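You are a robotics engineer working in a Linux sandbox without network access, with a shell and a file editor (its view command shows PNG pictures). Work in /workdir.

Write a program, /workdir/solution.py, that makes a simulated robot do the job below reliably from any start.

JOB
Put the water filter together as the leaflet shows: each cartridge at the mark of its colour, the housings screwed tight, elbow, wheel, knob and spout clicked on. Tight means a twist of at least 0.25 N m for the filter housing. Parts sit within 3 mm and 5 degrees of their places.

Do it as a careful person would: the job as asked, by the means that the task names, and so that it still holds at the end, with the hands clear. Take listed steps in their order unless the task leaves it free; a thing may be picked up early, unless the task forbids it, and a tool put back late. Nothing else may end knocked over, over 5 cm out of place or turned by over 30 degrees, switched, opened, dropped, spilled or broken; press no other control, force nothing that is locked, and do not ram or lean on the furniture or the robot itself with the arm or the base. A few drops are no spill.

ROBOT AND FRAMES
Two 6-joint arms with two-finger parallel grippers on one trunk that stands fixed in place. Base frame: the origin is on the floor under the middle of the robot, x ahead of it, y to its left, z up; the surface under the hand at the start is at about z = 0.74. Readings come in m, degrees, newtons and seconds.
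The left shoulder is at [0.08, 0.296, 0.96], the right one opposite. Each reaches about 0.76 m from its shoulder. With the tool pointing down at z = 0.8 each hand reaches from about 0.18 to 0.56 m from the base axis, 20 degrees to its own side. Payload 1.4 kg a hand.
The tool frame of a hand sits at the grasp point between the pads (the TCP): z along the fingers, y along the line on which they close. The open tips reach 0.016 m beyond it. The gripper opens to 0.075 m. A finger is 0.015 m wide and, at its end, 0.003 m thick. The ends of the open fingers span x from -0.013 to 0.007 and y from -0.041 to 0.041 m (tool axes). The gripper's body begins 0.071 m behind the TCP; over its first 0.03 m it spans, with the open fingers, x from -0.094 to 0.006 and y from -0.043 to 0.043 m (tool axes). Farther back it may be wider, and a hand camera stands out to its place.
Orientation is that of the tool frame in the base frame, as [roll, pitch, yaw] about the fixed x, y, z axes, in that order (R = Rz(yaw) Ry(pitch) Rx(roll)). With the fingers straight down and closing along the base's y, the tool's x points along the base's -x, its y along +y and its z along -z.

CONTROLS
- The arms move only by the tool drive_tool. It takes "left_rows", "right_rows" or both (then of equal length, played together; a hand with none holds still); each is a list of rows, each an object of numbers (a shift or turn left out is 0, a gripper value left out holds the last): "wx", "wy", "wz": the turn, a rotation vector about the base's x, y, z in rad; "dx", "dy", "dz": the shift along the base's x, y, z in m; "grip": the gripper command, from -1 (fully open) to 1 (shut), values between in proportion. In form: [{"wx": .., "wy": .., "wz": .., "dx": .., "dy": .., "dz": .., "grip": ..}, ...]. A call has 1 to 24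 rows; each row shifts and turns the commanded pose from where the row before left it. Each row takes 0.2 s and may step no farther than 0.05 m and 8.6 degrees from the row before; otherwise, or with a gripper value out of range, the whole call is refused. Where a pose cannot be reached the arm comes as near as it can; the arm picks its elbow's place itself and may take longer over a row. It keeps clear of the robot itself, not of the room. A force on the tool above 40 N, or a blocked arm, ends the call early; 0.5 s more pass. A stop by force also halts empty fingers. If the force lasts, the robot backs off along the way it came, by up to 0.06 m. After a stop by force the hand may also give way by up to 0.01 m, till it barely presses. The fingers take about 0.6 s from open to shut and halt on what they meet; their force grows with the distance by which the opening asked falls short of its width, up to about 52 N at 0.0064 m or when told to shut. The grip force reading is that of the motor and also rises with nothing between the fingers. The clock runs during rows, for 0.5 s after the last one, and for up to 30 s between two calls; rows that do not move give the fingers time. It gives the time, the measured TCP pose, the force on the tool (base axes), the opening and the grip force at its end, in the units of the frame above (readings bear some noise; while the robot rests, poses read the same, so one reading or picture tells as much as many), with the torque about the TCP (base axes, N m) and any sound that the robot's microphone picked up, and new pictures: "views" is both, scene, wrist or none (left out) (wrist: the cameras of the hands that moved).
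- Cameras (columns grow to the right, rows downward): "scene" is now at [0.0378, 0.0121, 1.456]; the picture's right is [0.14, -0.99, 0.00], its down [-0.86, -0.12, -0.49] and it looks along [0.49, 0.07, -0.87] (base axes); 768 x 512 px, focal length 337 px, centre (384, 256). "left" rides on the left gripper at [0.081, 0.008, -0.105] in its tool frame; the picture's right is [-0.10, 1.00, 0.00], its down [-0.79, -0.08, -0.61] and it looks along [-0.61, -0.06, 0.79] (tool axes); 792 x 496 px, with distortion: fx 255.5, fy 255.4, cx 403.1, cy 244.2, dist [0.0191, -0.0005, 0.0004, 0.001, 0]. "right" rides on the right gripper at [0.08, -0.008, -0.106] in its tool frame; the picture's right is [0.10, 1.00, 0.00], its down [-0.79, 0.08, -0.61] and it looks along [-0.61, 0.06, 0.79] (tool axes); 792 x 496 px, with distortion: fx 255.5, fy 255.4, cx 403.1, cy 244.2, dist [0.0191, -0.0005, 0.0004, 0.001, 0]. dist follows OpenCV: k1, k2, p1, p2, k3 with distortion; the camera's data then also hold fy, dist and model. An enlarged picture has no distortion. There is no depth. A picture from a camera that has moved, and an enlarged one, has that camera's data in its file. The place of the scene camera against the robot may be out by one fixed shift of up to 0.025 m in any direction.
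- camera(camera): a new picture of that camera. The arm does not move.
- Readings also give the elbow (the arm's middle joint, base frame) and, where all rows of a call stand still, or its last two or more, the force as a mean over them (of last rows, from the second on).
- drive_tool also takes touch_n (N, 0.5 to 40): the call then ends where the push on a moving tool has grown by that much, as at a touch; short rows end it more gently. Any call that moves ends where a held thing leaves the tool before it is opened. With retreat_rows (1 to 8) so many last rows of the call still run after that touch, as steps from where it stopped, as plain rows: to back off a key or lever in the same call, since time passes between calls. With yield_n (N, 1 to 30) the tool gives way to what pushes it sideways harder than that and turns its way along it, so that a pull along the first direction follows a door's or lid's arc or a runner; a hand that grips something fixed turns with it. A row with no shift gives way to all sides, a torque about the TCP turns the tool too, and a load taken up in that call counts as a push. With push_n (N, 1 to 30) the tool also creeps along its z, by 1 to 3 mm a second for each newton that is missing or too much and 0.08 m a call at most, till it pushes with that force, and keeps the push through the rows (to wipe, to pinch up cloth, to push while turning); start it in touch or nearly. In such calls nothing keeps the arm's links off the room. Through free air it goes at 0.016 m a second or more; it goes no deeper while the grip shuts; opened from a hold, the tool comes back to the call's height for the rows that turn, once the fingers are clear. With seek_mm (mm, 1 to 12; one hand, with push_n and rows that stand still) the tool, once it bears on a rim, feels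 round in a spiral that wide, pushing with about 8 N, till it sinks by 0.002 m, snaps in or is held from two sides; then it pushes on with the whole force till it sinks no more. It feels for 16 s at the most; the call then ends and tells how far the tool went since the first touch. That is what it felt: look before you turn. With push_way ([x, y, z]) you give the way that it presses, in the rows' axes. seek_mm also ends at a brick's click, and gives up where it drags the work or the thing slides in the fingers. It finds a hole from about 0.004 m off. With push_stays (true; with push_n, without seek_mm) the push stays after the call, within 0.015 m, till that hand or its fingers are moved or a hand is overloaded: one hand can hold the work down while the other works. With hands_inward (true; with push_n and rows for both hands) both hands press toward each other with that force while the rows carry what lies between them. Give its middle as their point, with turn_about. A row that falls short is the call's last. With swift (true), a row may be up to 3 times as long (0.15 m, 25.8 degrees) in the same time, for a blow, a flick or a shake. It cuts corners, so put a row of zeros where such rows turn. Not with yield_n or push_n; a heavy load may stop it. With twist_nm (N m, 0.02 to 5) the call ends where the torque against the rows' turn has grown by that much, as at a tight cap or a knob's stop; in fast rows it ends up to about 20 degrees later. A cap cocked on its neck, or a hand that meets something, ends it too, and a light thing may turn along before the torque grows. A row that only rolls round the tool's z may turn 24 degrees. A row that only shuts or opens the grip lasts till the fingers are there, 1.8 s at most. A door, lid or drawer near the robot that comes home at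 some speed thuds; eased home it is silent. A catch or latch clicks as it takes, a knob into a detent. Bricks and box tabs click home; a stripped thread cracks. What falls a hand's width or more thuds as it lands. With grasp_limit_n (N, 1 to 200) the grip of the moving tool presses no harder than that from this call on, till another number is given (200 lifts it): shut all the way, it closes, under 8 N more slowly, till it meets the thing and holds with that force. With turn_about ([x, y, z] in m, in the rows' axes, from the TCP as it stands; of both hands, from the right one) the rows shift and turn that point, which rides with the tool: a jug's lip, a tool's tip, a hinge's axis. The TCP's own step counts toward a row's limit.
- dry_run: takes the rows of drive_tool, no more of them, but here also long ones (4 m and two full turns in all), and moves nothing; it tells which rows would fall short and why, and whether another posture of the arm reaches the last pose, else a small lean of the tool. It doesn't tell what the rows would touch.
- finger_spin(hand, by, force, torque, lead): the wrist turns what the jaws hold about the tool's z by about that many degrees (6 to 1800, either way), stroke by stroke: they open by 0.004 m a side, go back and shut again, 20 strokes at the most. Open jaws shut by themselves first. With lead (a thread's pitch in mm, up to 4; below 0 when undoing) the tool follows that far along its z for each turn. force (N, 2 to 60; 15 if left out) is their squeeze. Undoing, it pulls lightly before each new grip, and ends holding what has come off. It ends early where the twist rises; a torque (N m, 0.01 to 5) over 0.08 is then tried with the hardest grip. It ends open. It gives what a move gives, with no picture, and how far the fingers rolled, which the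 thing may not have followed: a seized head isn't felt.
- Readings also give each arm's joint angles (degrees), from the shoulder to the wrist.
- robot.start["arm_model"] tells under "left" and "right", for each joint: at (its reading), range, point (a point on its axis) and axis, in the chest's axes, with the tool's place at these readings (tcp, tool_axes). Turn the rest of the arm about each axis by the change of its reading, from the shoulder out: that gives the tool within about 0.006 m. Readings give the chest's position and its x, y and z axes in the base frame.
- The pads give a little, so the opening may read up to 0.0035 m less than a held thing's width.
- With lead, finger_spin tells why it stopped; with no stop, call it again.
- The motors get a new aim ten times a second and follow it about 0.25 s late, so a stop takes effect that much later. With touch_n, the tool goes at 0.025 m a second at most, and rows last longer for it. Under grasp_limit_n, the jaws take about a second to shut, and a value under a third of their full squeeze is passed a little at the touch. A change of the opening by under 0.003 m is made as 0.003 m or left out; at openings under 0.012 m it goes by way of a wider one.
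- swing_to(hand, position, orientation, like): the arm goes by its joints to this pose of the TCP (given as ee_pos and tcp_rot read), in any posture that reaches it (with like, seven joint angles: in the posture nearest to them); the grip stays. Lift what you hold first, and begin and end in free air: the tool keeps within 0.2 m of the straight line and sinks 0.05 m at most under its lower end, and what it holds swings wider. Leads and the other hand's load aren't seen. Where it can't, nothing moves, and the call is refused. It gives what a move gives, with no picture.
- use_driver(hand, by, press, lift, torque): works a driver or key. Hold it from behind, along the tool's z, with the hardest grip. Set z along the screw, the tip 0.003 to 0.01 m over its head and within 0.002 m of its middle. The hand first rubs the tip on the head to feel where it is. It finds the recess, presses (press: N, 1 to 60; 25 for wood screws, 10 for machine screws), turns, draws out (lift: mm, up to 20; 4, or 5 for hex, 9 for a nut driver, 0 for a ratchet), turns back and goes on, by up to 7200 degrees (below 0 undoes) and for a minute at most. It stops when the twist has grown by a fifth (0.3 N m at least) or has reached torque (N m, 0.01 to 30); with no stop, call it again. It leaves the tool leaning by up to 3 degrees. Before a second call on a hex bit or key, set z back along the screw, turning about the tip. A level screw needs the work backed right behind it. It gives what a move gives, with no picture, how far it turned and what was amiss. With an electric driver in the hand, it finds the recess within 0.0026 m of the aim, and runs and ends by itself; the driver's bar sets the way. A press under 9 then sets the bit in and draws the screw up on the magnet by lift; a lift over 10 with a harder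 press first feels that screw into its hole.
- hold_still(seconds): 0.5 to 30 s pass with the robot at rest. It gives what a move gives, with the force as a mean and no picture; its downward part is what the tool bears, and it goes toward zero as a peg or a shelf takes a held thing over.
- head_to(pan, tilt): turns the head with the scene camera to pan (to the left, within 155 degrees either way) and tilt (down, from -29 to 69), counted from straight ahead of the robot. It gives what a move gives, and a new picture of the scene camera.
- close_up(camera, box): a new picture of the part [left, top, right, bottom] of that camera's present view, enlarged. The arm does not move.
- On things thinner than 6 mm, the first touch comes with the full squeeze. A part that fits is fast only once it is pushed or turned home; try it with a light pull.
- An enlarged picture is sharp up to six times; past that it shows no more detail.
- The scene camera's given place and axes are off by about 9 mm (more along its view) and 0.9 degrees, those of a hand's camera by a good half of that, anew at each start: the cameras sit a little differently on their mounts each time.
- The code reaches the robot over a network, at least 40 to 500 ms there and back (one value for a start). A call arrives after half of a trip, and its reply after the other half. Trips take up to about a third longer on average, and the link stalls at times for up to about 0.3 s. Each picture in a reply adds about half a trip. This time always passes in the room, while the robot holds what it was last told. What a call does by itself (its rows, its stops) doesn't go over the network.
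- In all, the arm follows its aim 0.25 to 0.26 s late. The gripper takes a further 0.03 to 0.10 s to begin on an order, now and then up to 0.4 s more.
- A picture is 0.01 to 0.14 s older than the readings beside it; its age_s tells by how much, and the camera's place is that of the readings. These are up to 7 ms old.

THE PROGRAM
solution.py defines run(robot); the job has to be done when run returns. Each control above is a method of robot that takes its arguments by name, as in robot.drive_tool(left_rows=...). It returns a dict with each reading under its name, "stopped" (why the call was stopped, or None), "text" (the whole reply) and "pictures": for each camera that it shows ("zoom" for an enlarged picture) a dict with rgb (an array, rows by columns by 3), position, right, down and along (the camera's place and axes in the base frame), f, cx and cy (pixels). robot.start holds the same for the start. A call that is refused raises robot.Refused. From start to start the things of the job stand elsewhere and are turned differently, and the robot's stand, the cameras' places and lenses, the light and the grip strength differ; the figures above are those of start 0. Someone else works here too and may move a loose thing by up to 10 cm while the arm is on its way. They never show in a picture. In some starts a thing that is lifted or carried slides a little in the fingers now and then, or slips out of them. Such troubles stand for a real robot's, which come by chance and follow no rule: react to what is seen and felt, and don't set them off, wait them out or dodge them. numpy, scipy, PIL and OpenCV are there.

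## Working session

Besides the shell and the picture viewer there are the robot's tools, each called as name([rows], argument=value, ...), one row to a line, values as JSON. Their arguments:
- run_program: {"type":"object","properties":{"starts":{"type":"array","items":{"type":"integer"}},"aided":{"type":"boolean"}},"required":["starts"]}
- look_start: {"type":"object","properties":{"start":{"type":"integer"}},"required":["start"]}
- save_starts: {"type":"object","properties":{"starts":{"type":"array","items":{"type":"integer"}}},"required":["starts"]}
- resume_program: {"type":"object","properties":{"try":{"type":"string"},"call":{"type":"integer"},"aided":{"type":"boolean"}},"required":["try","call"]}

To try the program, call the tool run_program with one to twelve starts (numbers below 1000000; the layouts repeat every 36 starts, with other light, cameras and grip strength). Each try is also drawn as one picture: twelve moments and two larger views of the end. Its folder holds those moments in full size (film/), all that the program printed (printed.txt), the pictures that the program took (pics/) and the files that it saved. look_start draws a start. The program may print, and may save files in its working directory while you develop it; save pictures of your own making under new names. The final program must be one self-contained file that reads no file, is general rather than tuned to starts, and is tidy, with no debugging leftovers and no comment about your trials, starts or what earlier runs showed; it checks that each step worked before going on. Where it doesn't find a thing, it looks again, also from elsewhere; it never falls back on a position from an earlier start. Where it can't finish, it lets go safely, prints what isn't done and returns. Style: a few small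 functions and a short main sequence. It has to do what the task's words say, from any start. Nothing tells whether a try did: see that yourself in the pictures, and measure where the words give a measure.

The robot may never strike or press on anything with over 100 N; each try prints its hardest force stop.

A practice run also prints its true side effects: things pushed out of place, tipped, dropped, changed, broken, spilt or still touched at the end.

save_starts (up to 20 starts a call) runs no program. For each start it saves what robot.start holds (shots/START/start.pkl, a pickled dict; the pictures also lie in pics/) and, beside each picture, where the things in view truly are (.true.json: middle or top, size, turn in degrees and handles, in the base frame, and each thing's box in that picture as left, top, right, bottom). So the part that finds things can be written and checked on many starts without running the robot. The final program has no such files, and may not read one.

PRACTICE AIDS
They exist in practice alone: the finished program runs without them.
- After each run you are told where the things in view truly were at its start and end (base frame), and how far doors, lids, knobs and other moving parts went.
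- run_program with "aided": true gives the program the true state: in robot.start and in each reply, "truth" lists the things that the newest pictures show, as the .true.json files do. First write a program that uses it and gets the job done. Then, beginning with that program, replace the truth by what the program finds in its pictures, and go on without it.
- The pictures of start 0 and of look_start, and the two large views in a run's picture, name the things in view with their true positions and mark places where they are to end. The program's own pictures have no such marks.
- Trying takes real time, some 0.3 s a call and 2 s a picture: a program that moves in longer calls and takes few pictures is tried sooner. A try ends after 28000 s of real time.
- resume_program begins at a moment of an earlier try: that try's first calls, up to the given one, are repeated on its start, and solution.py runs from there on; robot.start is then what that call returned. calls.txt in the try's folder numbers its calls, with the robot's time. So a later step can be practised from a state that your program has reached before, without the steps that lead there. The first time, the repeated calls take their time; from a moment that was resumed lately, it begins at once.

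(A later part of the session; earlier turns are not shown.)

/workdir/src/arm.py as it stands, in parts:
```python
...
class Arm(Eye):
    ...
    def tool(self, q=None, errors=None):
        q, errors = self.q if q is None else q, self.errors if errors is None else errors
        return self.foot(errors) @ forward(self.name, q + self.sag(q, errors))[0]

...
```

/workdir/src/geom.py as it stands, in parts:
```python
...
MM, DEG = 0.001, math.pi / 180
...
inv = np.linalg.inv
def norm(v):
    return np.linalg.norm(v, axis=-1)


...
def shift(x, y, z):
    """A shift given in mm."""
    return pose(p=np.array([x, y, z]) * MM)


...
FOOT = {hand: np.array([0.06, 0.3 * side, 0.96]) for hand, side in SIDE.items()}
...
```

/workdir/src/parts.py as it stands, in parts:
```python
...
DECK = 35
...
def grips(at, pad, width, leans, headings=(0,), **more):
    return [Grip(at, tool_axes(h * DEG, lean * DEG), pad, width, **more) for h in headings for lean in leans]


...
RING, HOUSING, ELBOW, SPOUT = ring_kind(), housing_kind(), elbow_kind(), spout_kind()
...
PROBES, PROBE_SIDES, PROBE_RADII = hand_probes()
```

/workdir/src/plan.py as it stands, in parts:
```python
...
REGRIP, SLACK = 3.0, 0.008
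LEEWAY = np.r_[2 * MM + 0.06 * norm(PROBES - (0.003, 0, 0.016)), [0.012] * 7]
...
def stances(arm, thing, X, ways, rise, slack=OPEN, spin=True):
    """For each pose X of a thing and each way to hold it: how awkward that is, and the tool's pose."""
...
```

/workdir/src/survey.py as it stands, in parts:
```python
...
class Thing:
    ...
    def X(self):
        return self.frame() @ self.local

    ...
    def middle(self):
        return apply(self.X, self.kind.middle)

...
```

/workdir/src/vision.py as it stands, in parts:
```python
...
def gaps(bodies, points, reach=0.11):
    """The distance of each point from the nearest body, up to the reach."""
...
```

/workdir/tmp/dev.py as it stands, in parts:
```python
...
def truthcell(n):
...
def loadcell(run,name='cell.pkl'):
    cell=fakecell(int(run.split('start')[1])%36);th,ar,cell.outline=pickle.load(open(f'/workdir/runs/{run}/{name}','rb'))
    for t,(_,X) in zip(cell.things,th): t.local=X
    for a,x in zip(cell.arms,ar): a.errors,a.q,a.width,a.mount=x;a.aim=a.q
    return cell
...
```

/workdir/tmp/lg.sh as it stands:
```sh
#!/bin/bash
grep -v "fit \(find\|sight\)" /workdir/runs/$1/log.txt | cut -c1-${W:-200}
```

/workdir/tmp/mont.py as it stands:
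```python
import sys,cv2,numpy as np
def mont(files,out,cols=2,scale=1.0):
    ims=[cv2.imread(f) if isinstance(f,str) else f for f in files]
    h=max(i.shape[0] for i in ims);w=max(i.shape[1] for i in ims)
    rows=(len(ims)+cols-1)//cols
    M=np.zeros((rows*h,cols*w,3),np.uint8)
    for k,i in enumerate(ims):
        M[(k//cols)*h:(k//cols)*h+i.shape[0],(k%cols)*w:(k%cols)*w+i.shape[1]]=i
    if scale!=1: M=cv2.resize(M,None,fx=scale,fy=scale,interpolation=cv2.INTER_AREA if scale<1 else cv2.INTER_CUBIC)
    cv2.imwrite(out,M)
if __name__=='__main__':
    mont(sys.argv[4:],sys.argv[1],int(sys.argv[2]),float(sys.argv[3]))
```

run_program(starts=[226,227,228,229,230,231,232,233,234,235,236,237])

```text
start 226: the program ran to its end; ended at 2022 s after 1128 calls; force stops 0; side effects: none; picture: runs/032_start226/film.png
truly, at the start (base frame, m): filter base middle [0.483, 0.145, 0.769], turned -103.0 degrees; sealing ring middle [0.332, 0.279, 0.756], turned -101.0 degrees; sediment cartridge middle [0.533, 0.393, 0.785], turned 67.0 degrees; sealing ring middle [0.314, 0.191, 0.756], turned -101.0 degrees; carbon cartridge middle [0.461, 0.575, 0.785], turned 69.0 degrees; sealing ring middle [0.296, 0.103, 0.756], turned -101.0 degrees; mineral cartridge middle [0.379, 0.587, 0.785], turned -176.0 degrees; filter housing middle [0.467, -0.125, 0.768], turned -16.0 degrees; filter housing middle [0.274, -0.166, 0.768], turned 169.0 degrees; filter housing middle [0.389, -0.28, 0.768], turned -24.0 degrees; inlet elbow middle [0.34, 0.476, 0.749], turned -10.0 degrees; month wheel middle [0.272, 0.435, 0.746], turned 54.0 degrees; flow knob middle [0.311, -0.088, 0.751], turned 54.0 degrees; swan neck spout middle [0.589, -0.176, 0.829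], turned -24.0 degrees; seal rest middle [0.314, 0.191, 0.747], turned -101.0 degrees; water filter leaflet middle [0.738, 0.165, 0.873], turned -84.0 degrees
truly, at the end (base frame, m): filter base middle [0.483, 0.144, 0.769], turned -103.0 degrees; sealing ring middle [0.505, 0.242, 0.777], turned -24.0 degrees; sediment cartridge middle [0.505, 0.242, 0.82], turned 36.0 degrees; sealing ring middle [0.486, 0.159, 0.777], turned -34.0 degrees; carbon cartridge middle [0.487, 0.159, 0.82], turned 25.0 degrees; sealing ring middle [0.468, 0.077, 0.777], turned -21.0 degrees; mineral cartridge middle [0.468, 0.076, 0.82], turned 112.0 degrees; filter housing middle [0.505, 0.242, 0.839], turned 174.0 degrees; filter housing middle [0.486, 0.159, 0.839], turned -150.0 degrees; filter housing middle [0.468, 0.076, 0.839], turned -169.0 degrees; inlet elbow middle [0.549, 0.311, 0.792], turned -103.0 degrees; month wheel middle [0.493, 0.316, 0.782], turned 39.0 degrees; flow knob middle [0.421, -0.006, 0.786], turned 69.0 degrees; swan neck spout middle [0.441, -0.01, 0.86], turned -103.0 degrees
The water filter is put together. setbacks 0

start 227: the program ran to its end; ended at 1814 s after 1258 calls; force stops 0; side effects: none; picture: runs/032_start227/film.png
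truly, at the start (base frame, m): filter base middle [0.583, 0.119, 0.769], turned -88.0 degrees; sealing ring middle [0.433, 0.185, 0.756], turned -108.0 degrees; sediment cartridge middle [0.658, 0.418, 0.785], turned -111.0 degrees; sealing ring middle [0.405, 0.099, 0.756], turned -108.0 degrees; carbon cartridge middle [0.742, 0.401, 0.785], turned 113.0 degrees; sealing ring middle [0.378, 0.013, 0.756], turned -108.0 degrees; mineral cartridge middle [0.58, 0.559, 0.785], turned -123.0 degrees; filter housing middle [0.491, -0.188, 0.768], turned -106.0 degrees; filter housing middle [0.347, -0.285, 0.768], turned -125.0 degrees; filter housing middle [0.497, -0.349, 0.768], turned -168.0 degrees; inlet elbow middle [0.43, 0.474, 0.749], turned -149.0 degrees; month wheel middle [0.456, 0.271, 0.746], turned 21.0 degrees; flow knob middle [0.379, -0.143, 0.751], turned 92.0 degrees; swan neck spout middle [0.617, -0.269, 0.829], turned -13.0 degrees; seal rest middle [0.405, 0.099, 0.747], turned -108.0 degrees; spout block middle [0.627, -0.228, 0.757], turned -103.0 degrees
truly, at the end (base frame, m): filter base middle [0.582, 0.119, 0.769], turned -88.0 degrees; sealing ring middle [0.578, 0.218, 0.777], turned -102.0 degrees; sediment cartridge middle [0.578, 0.219, 0.82], turned -137.0 degrees; sealing ring middle [0.581, 0.134, 0.777], turned -102.0 degrees; carbon cartridge middle [0.582, 0.134, 0.82], turned 98.0 degrees; sealing ring middle [0.584, 0.049, 0.777], turned -118.0 degrees; mineral cartridge middle [0.585, 0.049, 0.82], turned 178.0 degrees; filter housing middle [0.578, 0.219, 0.839], turned 143.0 degrees; filter housing middle [0.582, 0.134, 0.839], turned -142.0 degrees; filter housing middle [0.585, 0.049, 0.839], turned -81.0 degrees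; inlet elbow middle [0.603, 0.297, 0.792], turned -88.0 degrees; month wheel middle [0.547, 0.288, 0.782], turned 98.0 degrees; flow knob middle [0.561, -0.042, 0.786], turned 95.0 degrees; swan neck spout middle [0.581, -0.042, 0.86], turned -87.0 degrees
The water filter is put together. setbacks 0

start 228: the program ran to its end; ended at 1653 s after 1219 calls; force stops 0; side effects: none; picture: runs/032_start228/film.png
truly, at the start (base frame, m): filter base middle [0.589, -0.028, 0.769], turned -97.0 degrees; sealing ring middle [0.402, 0.091, 0.756], turned -108.0 degrees; sediment cartridge middle [0.59, 0.244, 0.785], turned -46.0 degrees; sealing ring middle [0.373, 0.005, 0.756], turned -108.0 degrees; carbon cartridge middle [0.519, 0.332, 0.785], turned 42.0 degrees; sealing ring middle [0.345, -0.08, 0.756], turned -108.0 degrees; mineral cartridge middle [0.448, 0.3, 0.785], turned 66.0 degrees; filter housing middle [0.397, -0.223, 0.768], turned 77.0 degrees; filter housing middle [0.311, -0.336, 0.768], turned 97.0 degrees; filter housing middle [0.465, -0.38, 0.768], turned -82.0 degrees; inlet elbow middle [0.52, 0.262, 0.749], turned -158.0 degrees; month wheel middle [0.377, 0.203, 0.746], turned -144.0 degrees; flow knob middle [0.316, -0.219, 0.751], turned -166.0 degrees; swan neck spout middle [0.626, -0.339, 0.829], turned 7.0 degrees; seal rest middle [0.373, 0.005, 0.747], turned -108.0 degrees; spout block middle [0.621, -0.298, 0.757], turned -83.0 degrees
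truly, at the end (base frame, m): filter base middle [0.589, -0.028, 0.769], turned -97.0 degrees; sealing ring middle [0.6, 0.071, 0.777], turned -111.0 degrees; sediment cartridge middle [0.6, 0.072, 0.82], turned -70.0 degrees; sealing ring middle [0.591, -0.013, 0.777], turned -112.0 degrees; carbon cartridge middle [0.59, -0.013, 0.82], turned 21.0 degrees; sealing ring middle [0.581, -0.099, 0.777], turned -157.0 degrees; mineral cartridge middle [0.581, -0.098, 0.82], turned 30.0 degrees; filter housing middle [0.601, 0.071, 0.839], turned 94.0 degrees; filter housing middle [0.581, -0.098, 0.839], turned -152.0 degrees; filter housing middle [0.591, -0.013, 0.839], turned -165.0 degrees; inlet elbow middle [0.638, 0.145, 0.792], turned -97.0 degrees; month wheel middle [0.581, 0.144, 0.782], turned 179.0 degrees; flow knob middle [0.543, -0.184, 0.786], turned 171.0 degrees; swan neck spout middle [0.563, -0.186, 0.86], turned -97.0 degrees
The water filter is put together. setbacks 1

start 229: the program ran to its end; ended at 1626 s after 1121 calls; force stops 0; side effects: none; picture: runs/032_start229/film.png
truly, at the start (base frame, m): filter base middle [0.531, 0.1, 0.769], turned -101.0 degrees; sealing ring middle [0.317, 0.175, 0.756], turned -69.0 degrees; sediment cartridge middle [0.512, 0.371, 0.785], turned -78.0 degrees; sealing ring middle [0.349, 0.091, 0.756], turned -69.0 degrees; carbon cartridge middle [0.368, 0.428, 0.785], turned -103.0 degrees; sealing ring middle [0.382, 0.007, 0.756], turned -69.0 degrees; mineral cartridge middle [0.325, 0.357, 0.785], turned -104.0 degrees; filter housing middle [0.417, -0.191, 0.768], turned 69.0 degrees; filter housing middle [0.444, -0.442, 0.768], turned -131.0 degrees; filter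 housing middle [0.43, -0.296, 0.768], turned 31.0 degrees; inlet elbow middle [0.419, 0.37, 0.749], turned 2.0 degrees; month wheel middle [0.398, 0.302, 0.746], turned -138.0 degrees; flow knob middle [0.3, -0.084, 0.751], turned -132.0 degrees; swan neck spout middle [0.621, -0.239, 0.829], turned -1.0 degrees; seal rest middle [0.349, 0.091, 0.747], turned -69.0 degrees
truly, at the end (base frame, m): filter base middle [0.531, 0.1, 0.769], turned -101.0 degrees; sealing ring middle [0.551, 0.199, 0.777], turned -128.0 degrees; sediment cartridge middle [0.55, 0.198, 0.82], turned -104.0 degrees; sealing ring middle [0.534, 0.114, 0.777], turned -7.0 degrees; carbon cartridge middle [0.534, 0.115, 0.82], turned -148.0 degrees; sealing ring middle [0.518, 0.031, 0.777], turned -56.0 degrees; mineral cartridge middle [0.518, 0.031, 0.82], turned -174.0 degrees; filter housing middle [0.55, 0.198, 0.839], turned 176.0 degrees; filter housing middle [0.518, 0.031, 0.839], turned -154.0 degrees; filter housing middle [0.534, 0.115, 0.839], turned -170.0 degrees; inlet elbow middle [0.592, 0.269, 0.792], turned -102.0 degrees; month wheel middle [0.536, 0.272, 0.782], turned -89.0 degrees; flow knob middle [0.474, -0.052, 0.786], turned -115.0 degrees; swan neck spout middle [0.494, -0.055, 0.86], turned -101.0 degrees
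The water filter is put together. setbacks 0

start 230: the program ran to its end; ended at 467 s after 433 calls; force stops 0; side effects: none; picture: runs/032_start230/film.png
truly, at the start (base frame, m): filter base middle [0.549, 0.043, 0.769], turned -96.0 degrees; sealing ring middle [0.372, 0.075, 0.756], turned -103.0 degrees; sediment cartridge middle [0.787, 0.171, 0.785], turned 37.0 degrees; sealing ring middle [0.352, -0.013, 0.756], turned -103.0 degrees; carbon cartridge middle [0.648, 0.344, 0.785], turned 33.0 degrees; sealing ring middle [0.332, -0.101, 0.756], turned -103.0 degrees; mineral cartridge middle [0.363, 0.373, 0.785], turned 62.0 degrees; filter housing middle [0.491, -0.253, 0.768], turned 140.0 degrees; filter housing middle [0.358, -0.393, 0.768], turned -61.0 degrees; filter housing middle [0.652, -0.455, 0.768], turned 79.0 degrees; inlet elbow middle [0.578, 0.337, 0.749], turned -17.0 degrees; month wheel middle [0.328, 0.196, 0.746], turned -31.0 degrees; flow knob middle [0.333, -0.199, 0.751], turned 71.0 degrees; swan neck spout middle [0.607, -0.326, 0.829], turned -1.0 degrees; seal rest middle [0.352, -0.013, 0.747], turned -103.0 degrees; spout block middle [0.607, -0.284, 0.757], turned -91.0 degrees
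truly, at the end (base frame, m): filter base middle [0.549, 0.043, 0.769], turned -96.0 degrees; sealing ring middle [0.561, 0.143, 0.777], turned -96.0 degrees; sediment cartridge middle [0.787, 0.171, 0.785], turned 37.0 degrees; sealing ring middle [0.551, 0.058, 0.777], turned -111.0 degrees; carbon cartridge middle [0.55, 0.058, 0.82], turned 11.0 degrees; sealing ring middle [0.541, -0.025, 0.777], turned -126.0 degrees; mineral cartridge middle [0.541, -0.026, 0.82], turned -13.0 degrees; filter housing middle [0.491, -0.253, 0.768], turned 140.0 degrees; filter housing middle [0.358, -0.393, 0.768], turned -61.0 degrees; filter housing middle [0.652, -0.455, 0.768], turned 79.0 degrees; inlet elbow middle [0.578, 0.337, 0.749], turned -17.0 degrees; month wheel middle [0.328, 0.196, 0.746], turned -31.0 degrees; flow knob middle [0.333, -0.199, 0.751], turned 71.0 degrees; swan neck spout middle [0.607, -0.326, 0.829], turned -1.0 degrees
Stopped: the white cartridge is out of reach.
Not mounted: housing, housing, housing, white cartridge, wheel, knob, spout, elbow setbacks 7

start 231: the program ran to its end; ended at 1823 s after 1242 calls; force stops 0; side effects: none; picture: runs/032_start231/film.png
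truly, at the start (base frame, m): filter base middle [0.582, 0.105, 0.769], turned -80.0 degrees; sealing ring middle [0.426, 0.148, 0.756], turned -103.0 degrees; sediment cartridge middle [0.492, 0.356, 0.785], turned 160.0 degrees; sealing ring middle [0.406, 0.06, 0.756], turned -103.0 degrees; carbon cartridge middle [0.456, 0.553, 0.785], turned -52.0 degrees; sealing ring middle [0.386, -0.028, 0.756], turned -103.0 degrees; mineral cartridge middle [0.432, 0.447, 0.785], turned -113.0 degrees; filter housing middle [0.362, -0.15, 0.768], turned -163.0 degrees; filter housing middle [0.357, -0.267, 0.768], turned 4.0 degrees; filter housing middle [0.567, -0.294, 0.768], turned 1.0 degrees; inlet elbow middle [0.315, 0.24, 0.749], turned 16.0 degrees; month wheel middle [0.361, 0.339, 0.746], turned 39.0 degrees; flow knob middle [0.309, -0.036, 0.751], turned -155.0 degrees; swan neck spout middle [0.712, -0.21, 0.829], turned -34.0 degrees; seal rest middle [0.406, 0.06, 0.747], turned -103.0 degrees
truly, at the end (base frame, m): filter base middle [0.582, 0.105, 0.769], turned -80.0 degrees; sealing ring middle [0.566, 0.204, 0.777], turned -110.0 degrees; sediment cartridge middle [0.565, 0.203, 0.82], turned 144.0 degrees; sealing ring middle [0.581, 0.119, 0.777], turned -110.0 degrees; carbon cartridge middle [0.579, 0.119, 0.82], turned -104.0 degrees; sealing ring middle [0.594, 0.036, 0.777], turned -110.0 degrees; mineral cartridge middle [0.594, 0.036, 0.82], turned -148.0 degrees; filter housing middle [0.565, 0.203, 0.839], turned 150.0 degrees; filter housing middle [0.58, 0.119, 0.839], turned -163.0 degrees; filter housing middle [0.594, 0.036, 0.839], turned -142.0 degrees; inlet elbow middle [0.58, 0.284, 0.792], turned -80.0 degrees; month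 wheel middle [0.526, 0.267, 0.782], turned 95.0 degrees; flow knob middle [0.582, -0.058, 0.786], turned 174.0 degrees; swan neck spout middle [0.602, -0.054, 0.86], turned -80.0 degrees
The water filter is put together. setbacks 0

start 232: the program ran to its end; ended at 2047 s after 1127 calls; force stops 0; side effects: none; picture: runs/032_start232/film.png
truly, at the start (base frame, m): filter base middle [0.505, 0.041, 0.769], turned -90.0 degrees; sealing ring middle [0.397, 0.137, 0.756], turned -94.0 degrees; sediment cartridge middle [0.606, 0.153, 0.785], turned -11.0 degrees; sealing ring middle [0.39, 0.047, 0.756], turned -94.0 degrees; carbon cartridge middle [0.635, 0.37, 0.785], turned 42.0 degrees; sealing ring middle [0.383, -0.042, 0.756], turned -94.0 degrees; mineral cartridge middle [0.383, 0.351, 0.785], turned 86.0 degrees; filter housing middle [0.564, -0.261, 0.768], turned -95.0 degrees; filter housing middle [0.319, -0.29, 0.768], turned -164.0 degrees; filter housing middle [0.481, -0.472, 0.768], turned -164.0 degrees; inlet elbow middle [0.455, 0.306, 0.749], turned -91.0 degrees; month wheel middle [0.319, 0.281, 0.746], turned -43.0 degrees; flow knob middle [0.318, -0.146, 0.751], turned -132.0 degrees; swan neck spout middle [0.657, -0.296, 0.829], turned -28.0 degrees; seal rest middle [0.39, 0.047, 0.747], turned -94.0 degrees; spout block middle [0.677, -0.259, 0.757], turned -118.0 degrees
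truly, at the end (base frame, m): filter base middle [0.505, 0.041, 0.769], turned -90.0 degrees; sealing ring middle [0.504, 0.14, 0.777], turned -29.0 degrees; sediment cartridge middle [0.504, 0.141, 0.82], turned -10.0 degrees; sealing ring middle [0.504, 0.056, 0.777], turned -11.0 degrees; carbon cartridge middle [0.505, 0.056, 0.82], turned 1.0 degrees; sealing ring middle [0.504, -0.029, 0.777], turned -48.0 degrees; mineral cartridge middle [0.504, -0.029, 0.82], turned 53.0 degrees; filter housing middle [0.505, 0.141, 0.839], turned -158.0 degrees; filter housing middle [0.505, 0.056, 0.839], turned -156.0 degrees; filter housing middle [0.505, -0.029, 0.839], turned -83.0 degrees; inlet elbow middle [0.533, 0.218, 0.792], turned -90.0 degrees; month wheel middle [0.477, 0.211, 0.782], turned 19.0 degrees; flow knob middle [0.477, -0.119, 0.786], turned -159.0 degrees; swan neck spout middle [0.497, -0.119, 0.86], turned -90.0 degrees
The water filter is put together. setbacks 0

start 233: the program ran to its end; ended at 1076 s after 840 calls; force stops 0; side effects: none; picture: runs/032_start233/film.png
truly, at the start (base frame, m): filter base middle [0.63, -0.011, 0.769], turned -81.0 degrees; sealing ring middle [0.444, 0.073, 0.756], turned -100.0 degrees; sediment cartridge middle [0.634, 0.27, 0.785], turned -59.0 degrees; sealing ring middle [0.428, -0.016, 0.756], turned -100.0 degrees; carbon cartridge middle [0.713, 0.322, 0.785], turned -177.0 degrees; sealing ring middle [0.412, -0.105, 0.756], turned -100.0 degrees; mineral cartridge middle [0.416, 0.316, 0.785], turned 138.0 degrees; filter housing middle [0.466, -0.293, 0.768], turned 100.0 degrees; filter housing middle [0.398, -0.443, 0.768], turned -67.0 degrees; filter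 housing middle [0.67, -0.472, 0.768], turned 48.0 degrees; inlet elbow middle [0.544, 0.326, 0.749], turned 108.0 degrees; month wheel middle [0.433, 0.195, 0.746], turned -147.0 degrees; flow knob middle [0.362, -0.3, 0.751], turned -29.0 degrees; swan neck spout middle [0.676, -0.339, 0.829], turned 26.0 degrees; seal rest middle [0.428, -0.016, 0.747], turned -100.0 degrees
truly, at the end (base frame, m): filter base middle [0.63, -0.011, 0.769], turned -81.0 degrees; sealing ring middle [0.614, 0.087, 0.777], turned -111.0 degrees; sediment cartridge middle [0.613, 0.087, 0.82], turned -83.0 degrees; sealing ring middle [0.628, 0.004, 0.777], turned -110.0 degrees; carbon cartridge middle [0.627, 0.003, 0.82], turned -163.0 degrees; sealing ring middle [0.641, -0.08, 0.777], turned -67.0 degrees; mineral cartridge middle [0.642, -0.081, 0.82], turned 73.0 degrees; filter housing middle [0.614, 0.087, 0.839], turned -147.0 degrees; filter housing middle [0.628, 0.004, 0.839], turned -170.0 degrees; filter housing middle [0.67, -0.472, 0.768], turned 48.0 degrees; inlet elbow middle [0.544, 0.326, 0.749], turned 108.0 degrees; month wheel middle [0.433, 0.195, 0.746], turned -147.0 degrees; flow knob middle [0.362, -0.3, 0.751], turned -29.0 degrees; swan neck spout middle [0.676, -0.339, 0.829], turned 26.0 degrees
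Stopped: the housing is out of reach.
Not mounted: housing, wheel, knob, spout, elbow setbacks 8

start 234: the program ran to its end; ended at 322 s after 380 calls; force stops 0; side effects: none; picture: runs/032_start234/film.png
truly, at the start (base frame, m): filter base middle [0.575, 0.109, 0.769], turned -101.0 degrees; sealing ring middle [0.383, 0.149, 0.756], turned -92.0 degrees; sediment cartridge middle [0.709, 0.358, 0.785], turned 179.0 degrees; sealing ring middle [0.38, 0.059, 0.756], turned -92.0 degrees; carbon cartridge middle [0.757, 0.475, 0.785], turned -130.0 degrees; sealing ring middle [0.376, -0.03, 0.756], turned -92.0 degrees; mineral cartridge middle [0.553, 0.439, 0.785], turned 138.0 degrees; filter housing middle [0.549, -0.174, 0.768], turned -122.0 degrees; filter housing middle [0.349, -0.307, 0.768], turned -83.0 degrees; filter housing middle [0.53, -0.282, 0.768], turned 177.0 degrees; inlet elbow middle [0.375, 0.319, 0.749], turned -28.0 degrees; month wheel middle [0.535, 0.378, 0.746], turned -68.0 degrees; flow knob middle [0.417, -0.167, 0.751], turned 84.0 degrees; swan neck spout middle [0.645, -0.232, 0.829], turned 0.0 degrees; seal rest middle [0.38, 0.059, 0.747], turned -92.0 degrees; spout block middle [0.645, -0.19, 0.757], turned -90.0 degrees
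truly, at the end (base frame, m): filter base middle [0.575, 0.109, 0.769], turned -101.0 degrees; sealing ring middle [0.593, 0.207, 0.777], turned -101.0 degrees; sediment cartridge middle [0.709, 0.358, 0.785], turned 179.0 degrees; sealing ring middle [0.578, 0.123, 0.777], turned -101.0 degrees; carbon cartridge middle [0.757, 0.475, 0.785], turned -130.0 degrees; sealing ring middle [0.562, 0.039, 0.777], turned -116.0 degrees; mineral cartridge middle [0.562, 0.04, 0.82], turned 95.0 degrees; filter housing middle [0.549, -0.174, 0.768], turned -122.0 degrees; filter housing middle [0.349, -0.307, 0.768], turned -83.0 degrees; filter housing middle [0.53, -0.282, 0.768], turned 177.0 degrees; inlet elbow middle [0.375, 0.319, 0.749], turned -28.0 degrees; month wheel middle [0.535, 0.378, 0.746], turned -68.0 degrees; flow knob middle [0.417, -0.167, 0.751], turned 84.0 degrees; swan neck spout middle [0.645, -0.232, 0.829], turned 0.0 degrees
Stopped: the black cartridge is out of reach.
Not mounted: housing, housing, housing, white cartridge, black cartridge, wheel, knob, spout, elbow setbacks 7

start 235: the program ran to its end; ended at 590 s after 403 calls; force stops 0; side effects: wf seal1 is still touched; picture: runs/032_start235/film.png
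truly, at the start (base frame, m): filter base middle [0.512, -0.062, 0.769], turned -86.0 degrees; sealing ring middle [0.278, 0.03, 0.756], turned -87.0 degrees; sediment cartridge middle [0.681, 0.18, 0.785], turned 159.0 degrees; sealing ring middle [0.282, -0.059, 0.756], turned -87.0 degrees; carbon cartridge middle [0.63, 0.364, 0.785], turned 53.0 degrees; sealing ring middle [0.286, -0.149, 0.756], turned -87.0 degrees; mineral cartridge middle [0.459, 0.329, 0.785], turned 67.0 degrees; filter housing middle [0.411, -0.355, 0.768], turned -175.0 degrees; filter housing middle [0.31, -0.493, 0.768], turned -10.0 degrees; filter housing middle [0.442, -0.5, 0.768], turned 97.0 degrees; inlet elbow middle [0.409, 0.262, 0.749], turned -97.0 degrees; month wheel middle [0.28, 0.126, 0.746], turned 119.0 degrees; flow knob middle [0.351, -0.24, 0.751], turned -42.0 degrees; swan neck spout middle [0.545, -0.382, 0.829], turned -11.0 degrees; seal rest middle [0.282, -0.059, 0.747], turned -87.0 degrees; spout block middle [0.552, -0.341, 0.757], turned -101.0 degrees
truly, at the end (base frame, m): filter base middle [0.512, -0.062, 0.769], turned -86.0 degrees; sealing ring middle [0.278, 0.031, 0.756], turned -87.0 degrees; sediment cartridge middle [0.681, 0.18, 0.785], turned 159.0 degrees; sealing ring middle [0.509, -0.045, 0.826], turned -35.0 degrees; carbon cartridge middle [0.63, 0.364, 0.785], turned 53.0 degrees; sealing ring middle [0.516, -0.132, 0.777], turned -68.0 degrees; mineral cartridge middle [0.459, 0.329, 0.785], turned 67.0 degrees; filter housing middle [0.31, -0.493, 0.768], turned -10.0 degrees; filter housing middle [0.442, -0.5, 0.768], turned 97.0 degrees; inlet elbow middle [0.409, 0.262, 0.749], turned -97.0 degrees; month wheel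 middle [0.28, 0.126, 0.746], turned 119.0 degrees; flow knob middle [0.351, -0.24, 0.751], turned -42.0 degrees; swan neck spout middle [0.545, -0.382, 0.829], turned -11.0 degrees; seal rest middle [0.283, -0.059, 0.747], turned -87.0 degrees; water filter leaflet middle [0.737, -0.101, 0.873], turned -90.0 degrees; spout block middle [0.552, -0.341, 0.757], turned -101.0 degrees
Stopped: there is nowhere to take the ring.
Not mounted: ring, ring, housing, housing, housing, white cartridge, black cartridge, green cartridge, wheel, knob, spout, elbow setbacks 14

start 236: the program ran to its end; ended at 2303 s after 1295 calls; force stops 0; side effects: none; picture: runs/032_start236/film.png
truly, at the start (base frame, m): filter base middle [0.495, 0.092, 0.769], turned -90.0 degrees; sealing ring middle [0.383, 0.191, 0.756], turned -96.0 degrees; sediment cartridge middle [0.484, 0.347, 0.785], turned 90.0 degrees; sealing ring middle [0.373, 0.102, 0.756], turned -96.0 degrees; carbon cartridge middle [0.625, 0.349, 0.785], turned -102.0 degrees; sealing ring middle [0.363, 0.012, 0.756], turned -96.0 degrees; mineral cartridge middle [0.511, 0.442, 0.785], turned -101.0 degrees; filter housing middle [0.351, -0.137, 0.768], turned -10.0 degrees; filter housing middle [0.332, -0.37, 0.768], turned 172.0 degrees; filter housing middle [0.41, -0.239, 0.768], turned 163.0 degrees; inlet elbow middle [0.364, 0.361, 0.749], turned 68.0 degrees; month wheel middle [0.332, 0.273, 0.746], turned -19.0 degrees; flow knob middle [0.3, -0.217, 0.751], turned -151.0 degrees; swan neck spout middle [0.545, -0.244, 0.829], turned -4.0 degrees; seal rest middle [0.373, 0.102, 0.747], turned -96.0 degrees; spout block middle [0.548, -0.202, 0.757], turned -94.0 degrees
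truly, at the end (base frame, m): filter base middle [0.495, 0.092, 0.769], turned -90.0 degrees; sealing ring middle [0.495, 0.192, 0.777], turned -143.0 degrees; sediment cartridge middle [0.495, 0.191, 0.82], turned 72.0 degrees; sealing ring middle [0.495, 0.107, 0.777], turned 170.0 degrees; carbon cartridge middle [0.495, 0.106, 0.82], turned -148.0 degrees; sealing ring middle [0.495, 0.021, 0.777], turned -159.0 degrees; mineral cartridge middle [0.495, 0.022, 0.82], turned -148.0 degrees; filter housing middle [0.495, 0.192, 0.839], turned -143.0 degrees; filter housing middle [0.495, 0.022, 0.839], turned -144.0 degrees; filter housing middle [0.495, 0.107, 0.839], turned -144.0 degrees; inlet elbow middle [0.524, 0.269, 0.792], turned -90.0 degrees; month wheel middle [0.468, 0.262, 0.782], turned 52.0 degrees; flow knob middle [0.466, -0.068, 0.786], turned -122.0 degrees; swan neck spout middle [0.486, -0.068, 0.86], turned -90.0 degrees
The water filter is put together. setbacks 2

start 237: the program ran to its end; ended at 2520 s after 1785 calls; force stops 0; side effects: none; picture: runs/032_start237/film.png
truly, at the start (base frame, m): filter base middle [0.545, 0.16, 0.769], turned -94.0 degrees; sealing ring middle [0.335, 0.26, 0.756], turned -65.0 degrees; sediment cartridge middle [0.586, 0.437, 0.785], turned 86.0 degrees; sealing ring middle [0.373, 0.179, 0.756], turned -65.0 degrees; carbon cartridge middle [0.673, 0.531, 0.785], turned -65.0 degrees; sealing ring middle [0.412, 0.098, 0.756], turned -65.0 degrees; mineral cartridge middle [0.356, 0.51, 0.785], turned -88.0 degrees; filter housing middle [0.345, -0.084, 0.768], turned -69.0 degrees; filter housing middle [0.276, -0.226, 0.768], turned -140.0 degrees; filter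 housing middle [0.542, -0.329, 0.768], turned -63.0 degrees; inlet elbow middle [0.517, 0.497, 0.749], turned -59.0 degrees; month wheel middle [0.388, 0.366, 0.746], turned 3.0 degrees; flow knob middle [0.265, -0.103, 0.751], turned 89.0 degrees; swan neck spout middle [0.497, -0.156, 0.829], turned -17.0 degrees; seal rest middle [0.373, 0.179, 0.747], turned -65.0 degrees; spout block middle [0.509, -0.115, 0.757], turned -107.0 degrees
truly, at the end (base frame, m): filter base middle [0.545, 0.16, 0.769], turned -93.0 degrees; sealing ring middle [0.551, 0.26, 0.777], turned -115.0 degrees; sediment cartridge middle [0.551, 0.26, 0.82], turned 68.0 degrees; sealing ring middle [0.546, 0.176, 0.777], turned -131.0 degrees; carbon cartridge middle [0.546, 0.175, 0.82], turned -77.0 degrees; sealing ring middle [0.54, 0.091, 0.777], turned -147.0 degrees; mineral cartridge middle [0.541, 0.09, 0.82], turned -147.0 degrees; filter housing middle [0.551, 0.26, 0.839], turned 153.0 degrees; filter housing middle [0.546, 0.175, 0.839], turned -147.0 degrees; filter housing middle [0.54, 0.09, 0.839], turned -177.0 degrees; inlet elbow middle [0.583, 0.335, 0.792], turned -94.0 degrees; month wheel middle [0.527, 0.331, 0.782], turned 61.0 degrees; flow knob middle [0.507, 0.002, 0.786], turned 132.0 degrees; swan neck spout middle [0.527, 0.0, 0.86], turned -93.0 degrees
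The water filter is put together. setbacks 6
```

```bash
cd /workdir; cat > tmp/t73.py <<'E'
exec(open('/workdir/tmp/dev.py').read())
rows=[]
for n in range(36):
    cell=truthcell(n)
    miss=[t.kind.name for t in cell.things if t.local is None]
    if miss: print(n,'missing',miss)
    for t in cell.things:
        if t.local is not None and t.kind.grips:
            d=min(norm((t.X[:3,3] if t.kind is SPOUT else t.middle)[:2]-f[:2]) for f in FOOT.values());rows.append((t.kind.name[-9:],d,n,t.middle[:2],t.X[2,2]))
for k in sorted({r[0] for r in rows}):
    R=sorted([r for r in rows if r[0]==k],key=lambda r:-r[1])
    print(k,' '.join('%d:%.0f'%(r[2],r[1]*1000) for r in R[:10]),'...',' '.join('%d:%.0f'%(r[2],r[1]*1000) for r in R[-4:]))
E
python tmp/t73.py; for s in 228 233 235 236 237; do echo == $s; W=230 tmp/lg.sh 032_start$s | grep -E "SETB|STEP" | grep -B1 SETB | grep -v "^--" | uniq | cut -c1-200 | head -12; done
```

```text
28 missing ['seal rest']
33 missing ['seal rest']
cartridge 14:738 18:719 11:689 6:685 21:655 17:652 18:652 28:644 5:644 5:639 ... 14:312 23:302 13:271 29:224
elbow 5:591 6:530 14:519 21:498 17:485 33:474 30:474 25:462 12:462 35:455 ... 2:303 4:290 15:262 29:253
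housing 17:634 14:612 26:600 6:589 32:574 35:513 26:512 15:507 16:506 27:505 ... 22:217 4:211 29:185 34:184
knob 33:456 28:435 31:426 26:424 25:395 24:395 18:381 9:381 0:379 2:369 ... 3:262 20:254 8:236 34:190
ring 32:505 26:489 26:471 32:469 32:468 33:466 17:465 17:446 1:445 2:442 ... 24:254 30:245 34:244 4:204
spout 26:706 15:687 32:665 27:648 33:638 16:619 5:611 9:610 23:610 8:609 ... 21:486 4:477 22:472 29:442
wheel 18:481 32:422 11:397 17:387 6:381 5:376 26:353 2:342 13:338 21:335 ... 0:217 7:207 29:181 34:179
== 228
[427 454s] === STEP 6 housing
[445 476s] SETBACK Setback('the housing is not where it was') ['persist', 'mount', 'screw', 'stand', 'fetch', 'pick', 'take', 'approach', 'look']
== 233
[544 696s] === STEP 7 housing
[558 712s] SETBACK Setback('the housing is not where it was') ['persist', 'mount', 'screw', 'stand', 'fetch', 'pick', 'take', 'approach', 'look']
[760 1015s] === STEP 8 housing
[768 1015s] SETBACK Setback('the housing is out of reach') ['persist', 'mount', 'screw', 'stand', 'fetch', 'take', 'take']
[781 1031s] SETBACK Setback('the housing is out of reach') ['persist', 'mount', 'screw', 'stand', 'fetch', 'take', 'take']
[792 1031s] SETBACK Setback('the housing is out of reach') ['persist', 'mount', 'screw', 'stand', 'fetch', 'take', 'take']
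[803 1031s] SETBACK Setback('the housing is out of reach') ['persist', 'mount', 'screw', 'stand', 'fetch', 'take', 'take']
[814 1031s] SETBACK Setback('the housing is out of reach') ['persist', 'mount', 'screw', 'stand', 'fetch', 'take', 'take']
[825 1031s] SETBACK Setback('the housing is out of reach') ['persist', 'mount', 'screw', 'stand', 'fetch', 'take', 'take']
[836 1031s] SETBACK Setback('the housing is out of reach') ['persist', 'mount', 'screw', 'stand', 'fetch', 'take', 'take']
== 235
[159 226s] === STEP 1 ring
[195 274s] SETBACK Setback('there is nowhere to take the ring') ['persist', 'mount', 'lay', 'fetch', 'bring']
[262 397s] SETBACK Setback('there is nowhere to take the ring') ['persist', 'mount', 'lay', 'fetch', 'bring']
[266 402s] SETBACK Setback('there is nowhere to take the ring') ['persist', 'stand_back', 'back_off', 'bring']
[313 471s] SETBACK Setback('there is nowhere to take the ring') ['persist', 'mount', 'lay', 'fetch', 'bring']
[317 476s] SETBACK Setback('there is nowhere to take the ring') ['persist', 'stand_back', 'back_off', 'bring']
[364 546s] SETBACK Setback('there is nowhere to take the ring') ['persist', 'mount', 'lay', 'fetch', 'bring']
[368 551s] SETBACK Setback('there is nowhere to take the ring') ['persist', 'stand_back', 'back_off', 'bring']
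[372 556s] SETBACK Setback('there is nowhere to take the ring') ['persist', 'stand_back', 'back_off', 'bring']
[377 561s] SETBACK Setback('there is nowhere to take the ring') ['persist', 'stand_back', 'back_off', 'bring']
[381 566s] SETBACK Setback('there is nowhere to take the ring') ['persist', 'stand_back', 'back_off', 'bring']
[386 572s] SETBACK Setback('there is nowhere to take the ring') ['persist', 'stand_back', 'back_off', 'bring']
== 236
[391 544s] === STEP 6 housing
[406 567s] SETBACK Setback('the housing is not where it was') ['persist', 'mount', 'screw', 'stand', 'fetch', 'pick', 'take', 'approach', 'look']
[1155 1955s] === STEP 12 spout
[1167 2006s] SETBACK Setback('the spout is not where it was') ['persist', 'mount', 'plug', 'fetch', 'pick', 'take', 'approach', 'look']
== 237
[1049 1588s] === STEP 12 spout
[1219 1775s] SETBACK Setback('the spout does not go on') ['persist', 'mount', 'plug', 'insert']
[1379 1941s] SETBACK Setback('the spout does not go on') ['persist', 'mount', 'plug', 'insert']
[1384 1946s] SETBACK Setback('there is nowhere to take the spout') ['persist', 'stand_back', 'back_off', 'bring']
[1544 2126s] SETBACK Setback('the spout does not go on') ['persist', 'mount', 'plug', 'insert']
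[1549 2131s] SETBACK Setback('there is nowhere to take the spout') ['persist', 'stand_back', 'back_off', 'bring']
[1774 2505s] SETBACK Setback('the right arm cannot reach there') ['persist', 'mount', 'plug', 'let_go', 'withdraw', 'glide']
```

```bash
cd /workdir; (OMP_NUM_THREADS=1 OPENBLAS_NUM_THREADS=1 python tmp/t18.py $(seq 0 35) > tmp/plan_all.txt 2>&1 &) ; W=230 tmp/lg.sh 032_start235 | sed -n '/STEP 1 /,$p' | head -70
```

```text
[159 226s] === STEP 1 ring
[160 226s]   fit strayed base share 0.93 n 356 at [532.43 -76.13 740.17] step [-0.43  0.45 -0.63] [-0.01  0.06  0.03] sd [0.34 0.11 0.46]
[161 226s]   fit strayed seal rest share 0.98 n 114 at [304.33 -70.14 739.94] step [0.54 0.2  0.01] [-0.07  0.24  0.25] sd [0.32 0.4  0.88]
[162 226s]   fit strayed spout block share 0.77 n 105 at [ 568.66 -355.44  739.39] step [ 0.15  0.01 -0.08] [-0.08  0.05 -0.  ] sd [0.7 0.5 0.9]
[163 226s]   fit strayed ring share 0.99 n 119 at [303.86 -70.17 754.69] step [0.37 0.21 0.26] [-0.02 -0.09  0.03] sd [0.34 0.16 0.93]
[164 226s]   fit strayed ring share 0.98 n 119 at [300.9   19.86 755.05] step [0.05 0.17 0.25] [-0.01 -0.09 -0.01] sd [0.34 0.13 0.92]
[165 226s]   fit strayed housing share 1.00 n 14 at [ 462.84 -572.27  769.52] step [ 0.1   0.38 -0.02] [ 0.  0. -0.] sd [1.85 0.76 0.97]
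[166 226s]   fit strayed housing share 0.00 n 0 at [ 265.36 -492.92  769.37] step [ 0.  0. -0.] [-0. -0.  0.] sd [3. 3. 1.]
[167 226s]   fit strayed housing share 0.85 n 169 at [ 486.42 -363.15  768.52] step [0.35 0.08 0.37] [ 0.02 -0.36  0.14] sd [0.52 0.47 0.86]
[168 226s]   fit strayed white cartridge share 0.97 n 95 at [704.25 162.75 740.75] step [-0.19  0.02  0.2 ] [-0.03  0.12  0.  ] sd [0.94 0.29 0.93]
[169 226s]   fit strayed black cartridge share 0.94 n 94 at [657.43 347.54 739.72] step [ 0.19  0.18 -0.14] [ 0.01 -0.02 -0.  ] sd [0.84 0.49 0.92]
[170 226s]   fit strayed green cartridge share 0.93 n 101 at [486.6  314.94 740.48] step [ 0.09  0.11 -0.06] [ 0.04 -0.04 -0.  ] sd [0.61 0.45 0.93]
[171 226s]   fit strayed wheel share 0.91 n 57 at [304.43 115.11 740.02] step [ 0.05  0.05 -0.02] [0. 0. 0.] sd [0.39 0.24 0.98]
[172 226s]   fit strayed knob share 0.96 n 55 at [ 369.4  -251.96  739.87] step [ 0.07  0.03 -0.02] [0.01 0.01 0.  ] sd [0.48 0.4  0.97]
[173 226s]   fit strayed spout share 0.33 n 46 at [ 570.27 -355.14  742.83] step [-0.9   1.24 -0.15] [ 0.04 -0.02  0.72] sd [2.05 1.19 0.98]
[174 226s]   fit strayed elbow share 0.80 n 56 at [450.28 239.09 749.83] step [0.1  0.02 0.03] [ 0.01 -0.01  0.53] sd [0.59 0.4  0.97]
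[177 244s]   fit strayed spout share 0.81 n 124 at [ 571.62 -356.43  742.89] step [-0.34  0.21 -0.03] [-0.02  0.08 -0.55] sd [0.8  0.61 0.9 ]
[177 244s] gone ['spout'] [] []
[178 246s] take ring right h88 l-1 [ 0.  27.4  2. ]
[182 257s]   fit look ring share 1.00 n 184 at [302.98 -71.37 756.95] step [-0.5  -1.02  2.52] [0.76 0.24 0.25] sd [0.11 0.16 0.38]
[184 260s]   fit look ring share 1.00 n 178 at [304.12 -72.28 757.17] step [ 1.14 -0.91  0.21] [0.2  0.13 0.01] sd [0.08 0.16 0.31]
[188 266s] gripped ring 4.1000000000000005 err [ 0.11 -0.41  1.08]
[191 270s] bring True h138 l-0 [ 0.53 -0.06  0.8 ]
[193 274s]   fit look_at_base base share 0.93 n 219 at [532.51 -76.13 740.  ] step [-0.38  0.45 -0.  ] [-0.    0.    0.01] sd [0.16 0.13 0.1 ]
[194 274s]   fit look_at_base base share 0.84 n 335 at [533.   -77.43 740.64] step [ 0.58 -1.12  0.59] [-0.19  0.07 -0.1 ] sd [0.08 0.08 0.14]
[195 274s]   fit look_in_hand ring share 0.96 n 144 at [529.89 -58.89 830.45] step [-1.8   0.58  0.64] [ 2.27 -1.12  0.91] sd [0.35 0.34 0.51]
[195 274s]   fit look_in_hand ring share 0.92 n 144 at [529.7  -58.57 829.94] step [-2.26  1.15 -0.16] [ 3.15 -1.08  0.13] sd [0.57 0.49 0.57]
[195 274s] SETBACK Setback('there is nowhere to take the ring') ['persist', 'mount', 'lay', 'fetch', 'bring']
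[200 280s]   fit strayed base share 0.92 n 219 at [532.25 -76.22 740.37] step [-0.77  1.18 -0.26] [ 0.07 -0.03  0.02] sd [0.49 0.13 0.69]
[201 280s]   fit strayed seal rest share 0.98 n 124 at [304.11 -70.23 739.85] step [ 0.33  0.11 -0.08] [-0.06  0.29  0.23] sd [0.32 0.45 0.9 ]
[202 280s]   fit strayed spout block share 0.00 n 0 at [ 568.53 -355.42  739.47] step [ 0. -0.  0.] [ 0.  0. -0.] sd [3. 3. 1.]
[203 280s]   fit strayed ring share 0.99 n 119 at [300.67  19.79 755.05] step [-0.18  0.1   0.25] [-0.01 -0.08 -0.01] sd [0.34 0.13 0.93]
[204 280s]   fit strayed housing share 0.87 n 67 at [ 462.73 -572.55  769.7 ] step [0.19 0.12 0.06] [-0.08 -0.01 -0.2 ] sd [0.79 0.81 0.94]
[205 280s]   fit strayed housing share 0.88 n 76 at [ 265.46 -493.09  769.35] step [ 0.06 -0.42  0.  ] [-0.   -0.02 -0.25] sd [0.41 0.74 0.92]
[206 280s]   fit strayed housing share 0.00 n 0 at [ 486.08 -363.38  767.77] step [ 0.  0. -0.] [ 0.  0. -0.] sd [3. 3. 1.]
[207 280s]   fit strayed white cartridge share 0.98 n 95 at [704.29 162.78 740.75] step [-0.16  0.04  0.19] [-0.01  0.11  0.  ] sd [0.94 0.29 0.93]
[208 280s]   fit strayed black cartridge share 0.94 n 94 at [657.43 347.55 739.72] step [ 0.19  0.18 -0.14] [ 0.01 -0.02 -0.  ] sd [0.84 0.49 0.92]
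[209 280s]   fit strayed green cartridge share 0.93 n 101 at [486.6  314.95 740.48] step [ 0.09  0.12 -0.06] [ 0.03 -0.04 -0.  ] sd [0.61 0.45 0.93]
[210 280s]   fit strayed wheel share 0.89 n 57 at [304.42 115.12 740.02] step [ 0.04  0.06 -0.03] [0.   0.01 0.  ] sd [0.39 0.25 0.98]
[211 280s]   fit strayed knob share 0.96 n 48 at [ 369.39 -251.93  739.87] step [ 0.06  0.06 -0.01] [-0.  0. -0.] sd [0.48 0.41 0.98]
[212 280s]   fit strayed spout share 0.35 n 69 at [ 571.69 -356.53  742.91] step [-0.36  0.09 -0.03] [-0.01  0.   -0.51] sd [1.28 0.86 0.94]
[213 280s]   fit strayed elbow share 0.80 n 56 at [450.31 239.09 749.83] step [0.13 0.02 0.03] [ 0.01 -0.01  0.53] sd [0.59 0.4  0.97]
[214 280s]   fit strayed spout share 0.35 n 69 at [ 571.92 -356.68  742.95] step [-0.15 -0.07  0.  ] [-0.    0.01 -0.55] sd [1.25 0.87 0.94]
[214 280s] gone ['spout'] ['spout'] []
[262 397s] SETBACK Setback('there is nowhere to take the ring') ['persist', 'mount', 'lay', 'fetch', 'bring']
[266 402s] SETBACK Setback('there is nowhere to take the ring') ['persist', 'stand_back', 'back_off', 'bring']
[271 407s]   fit strayed base share 0.92 n 220 at [532.3  -76.28 740.37] step [-0.71  1.11 -0.26] [ 0.08 -0.02  0.03] sd [0.49 0.13 0.7 ]
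[272 407s]   fit strayed seal rest share 0.99 n 124 at [304.14 -70.23 739.85] step [ 0.36  0.11 -0.08] [-0.07  0.29  0.22] sd [0.32 0.45 0.9 ]
[273 407s]   fit strayed spout block share 0.00 n 0 at [ 568.53 -355.42  739.47] step [ 0. -0.  0.] [ 0.  0. -0.] sd [3. 3. 1.]
[274 407s]   fit strayed ring share 0.99 n 119 at [300.72  19.75 755.04] step [-0.13  0.06  0.24] [-0.   -0.08 -0.  ] sd [0.34 0.13 0.92]
[275 407s]   fit strayed housing share 0.85 n 68 at [ 462.76 -572.59  769.71] step [0.12 0.07 0.07] [-0.09 -0.01 -0.11] sd [0.75 0.81 0.94]
[276 407s]   fit strayed housing share 0.83 n 78 at [ 265.46 -493.11  769.37] step [ 0.06 -0.44  0.03] [-0.   -0.02 -0.24] sd [0.41 0.74 0.92]
[277 407s]   fit strayed housing share 0.00 n 0 at [ 486.08 -363.38  767.77] step [ 0.  0. -0.] [ 0.  0. -0.] sd [3. 3. 1.]
[278 407s]   fit strayed white cartridge share 0.97 n 95 at [704.4  162.68 740.74] step [-0.06 -0.05  0.18] [-0.03  0.09 -0.  ] sd [0.94 0.29 0.93]
[279 407s]   fit strayed black cartridge share 0.94 n 94 at [657.52 347.47 739.73] step [ 0.28  0.12 -0.13] [ 0.   -0.03 -0.  ] sd [0.84 0.49 0.92]
[280 407s]   fit strayed green cartridge share 0.92 n 101 at [486.68 314.89 740.48] step [ 0.17  0.07 -0.06] [ 0.03 -0.04 -0.  ] sd [0.61 0.45 0.93]
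[281 407s]   fit strayed wheel share 0.90 n 58 at [304.48 115.06 740.01] step [ 0.1  -0.   -0.03] [0.01 0.01 0.  ] sd [0.39 0.25 0.98]
[282 407s]   fit strayed knob share 0.96 n 48 at [ 369.39 -251.97  739.87] step [ 0.06  0.01 -0.01] [-0.   -0.01  0.  ] sd [0.48 0.4  0.98]
[283 407s]   fit strayed spout share 0.35 n 69 at [ 571.53 -356.58  742.93] step [-0.37 -0.01 -0.02] [ 0.   -0.   -0.29] sd [1.24 0.85 0.94]
[284 407s]   fit strayed elbow share 0.77 n 56 at [450.34 239.06 749.84] step [ 0.15 -0.01  0.04] [ 0.01 -0.01  0.53] sd [0.58 0.4  0.97]
[285 407s]   fit strayed spout share 0.35 n 69 at [ 571.68 -356.57  742.93] step [-0.32  0.03 -0.02] [ 0.   -0.   -0.44] sd [1.2  0.84 0.93]
[285 407s] gone ['spout'] ['spout'] []
[313 471s] SETBACK Setback('there is nowhere to take the ring') ['persist', 'mount', 'lay', 'fetch', 'bring']
[317 476s] SETBACK Setback('there is nowhere to take the ring') ['persist', 'stand_back', 'back_off', 'bring']
[322 481s]   fit strayed base share 0.93 n 220 at [532.19 -76.28 740.32] step [-0.82  1.12 -0.32] [ 0.05 -0.02  0.01] sd [0.48 0.13 0.69]
[323 481s]   fit strayed seal rest share 0.98 n 124 at [304.06 -70.25 739.88] step [ 0.27  0.09 -0.06] [-0.08  0.28  0.23] sd [0.32 0.41 0.89]
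[324 481s]   fit strayed spout block share 0.00 n 0 at [ 568.53 -355.42  739.47] step [ 0. -0.  0.] [ 0.  0. -0.] sd [3. 3. 1.]
[325 481s]   fit strayed ring share 0.99 n 119 at [300.6   19.74 755.04] step [-0.26  0.05  0.24] [-0.01 -0.08 -0.01] sd [0.34 0.13 0.92]
[326 481s]   fit strayed housing share 0.84 n 69 at [ 462.59 -572.59  769.7 ] step [0.05 0.08 0.06] [-0.08 -0.01 -0.2 ] sd [0.76 0.81 0.94]
[327 481s]   fit strayed housing share 0.85 n 78 at [ 265.35 -493.14  769.35] step [-0.05 -0.44  0.01] [-0.   -0.03 -0.21] sd [0.41 0.75 0.92]
```

```bash
cd /workdir; cat > tmp/t74.py <<'E'
exec(open('/workdir/tmp/dev.py').read())
cell=loadcell('032_start235');arm=cell.arms[1]
ring=min(cell.rings,key=lambda r:norm(r.X[:3,3]-arm.tool()[:3,3]))
L=inv(arm.tool())@ring.X;print(L*[1,1,1,1000]);print(inv(RING.grips[0].T)*[1,1,1,1000])
way=copy.copy(RING.grips[0]);way.T=inv(L)
pts=PROBES+np.multiply.outer(0.012,np.outer(PROBE_SIDES,[0,.5,0]))
g=gaps([(RING.shape,L)],pts)+3*MM-PROBE_RADII
print((LEEWAY[:len(g)]/g.clip(1e-5)).max(),g.min())
seat=cell.base.X@shift(-15,0,DECK+20)
print(stances(arm,ring,seat[None],[way,RING.grips[0]],.016,SLACK)[0])
E
python tmp/t74.py; cat tmp/plan_all.txt | grep -o "^[0-9]* \|[a-z]*:[^|]*FAIL[^|]*" | tr '\n' ' '
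```

```text
[[  -1.      0.01    0.01    0.31]
 [   0.01    1.      0.04  -26.63]
 [  -0.01    0.04   -1.     11.11]
 [   0.      0.      0.   1000.  ]]
[[  -1.    -0.    -0.     2.5]
 [   0.     1.     0.   -27.4]
 [  -0.    -0.    -1.    14. ]
 [   0.     0.     0.  1000. ]]
0.6001674659872377 0.005304161181350431
[[inf 2.4]]
```

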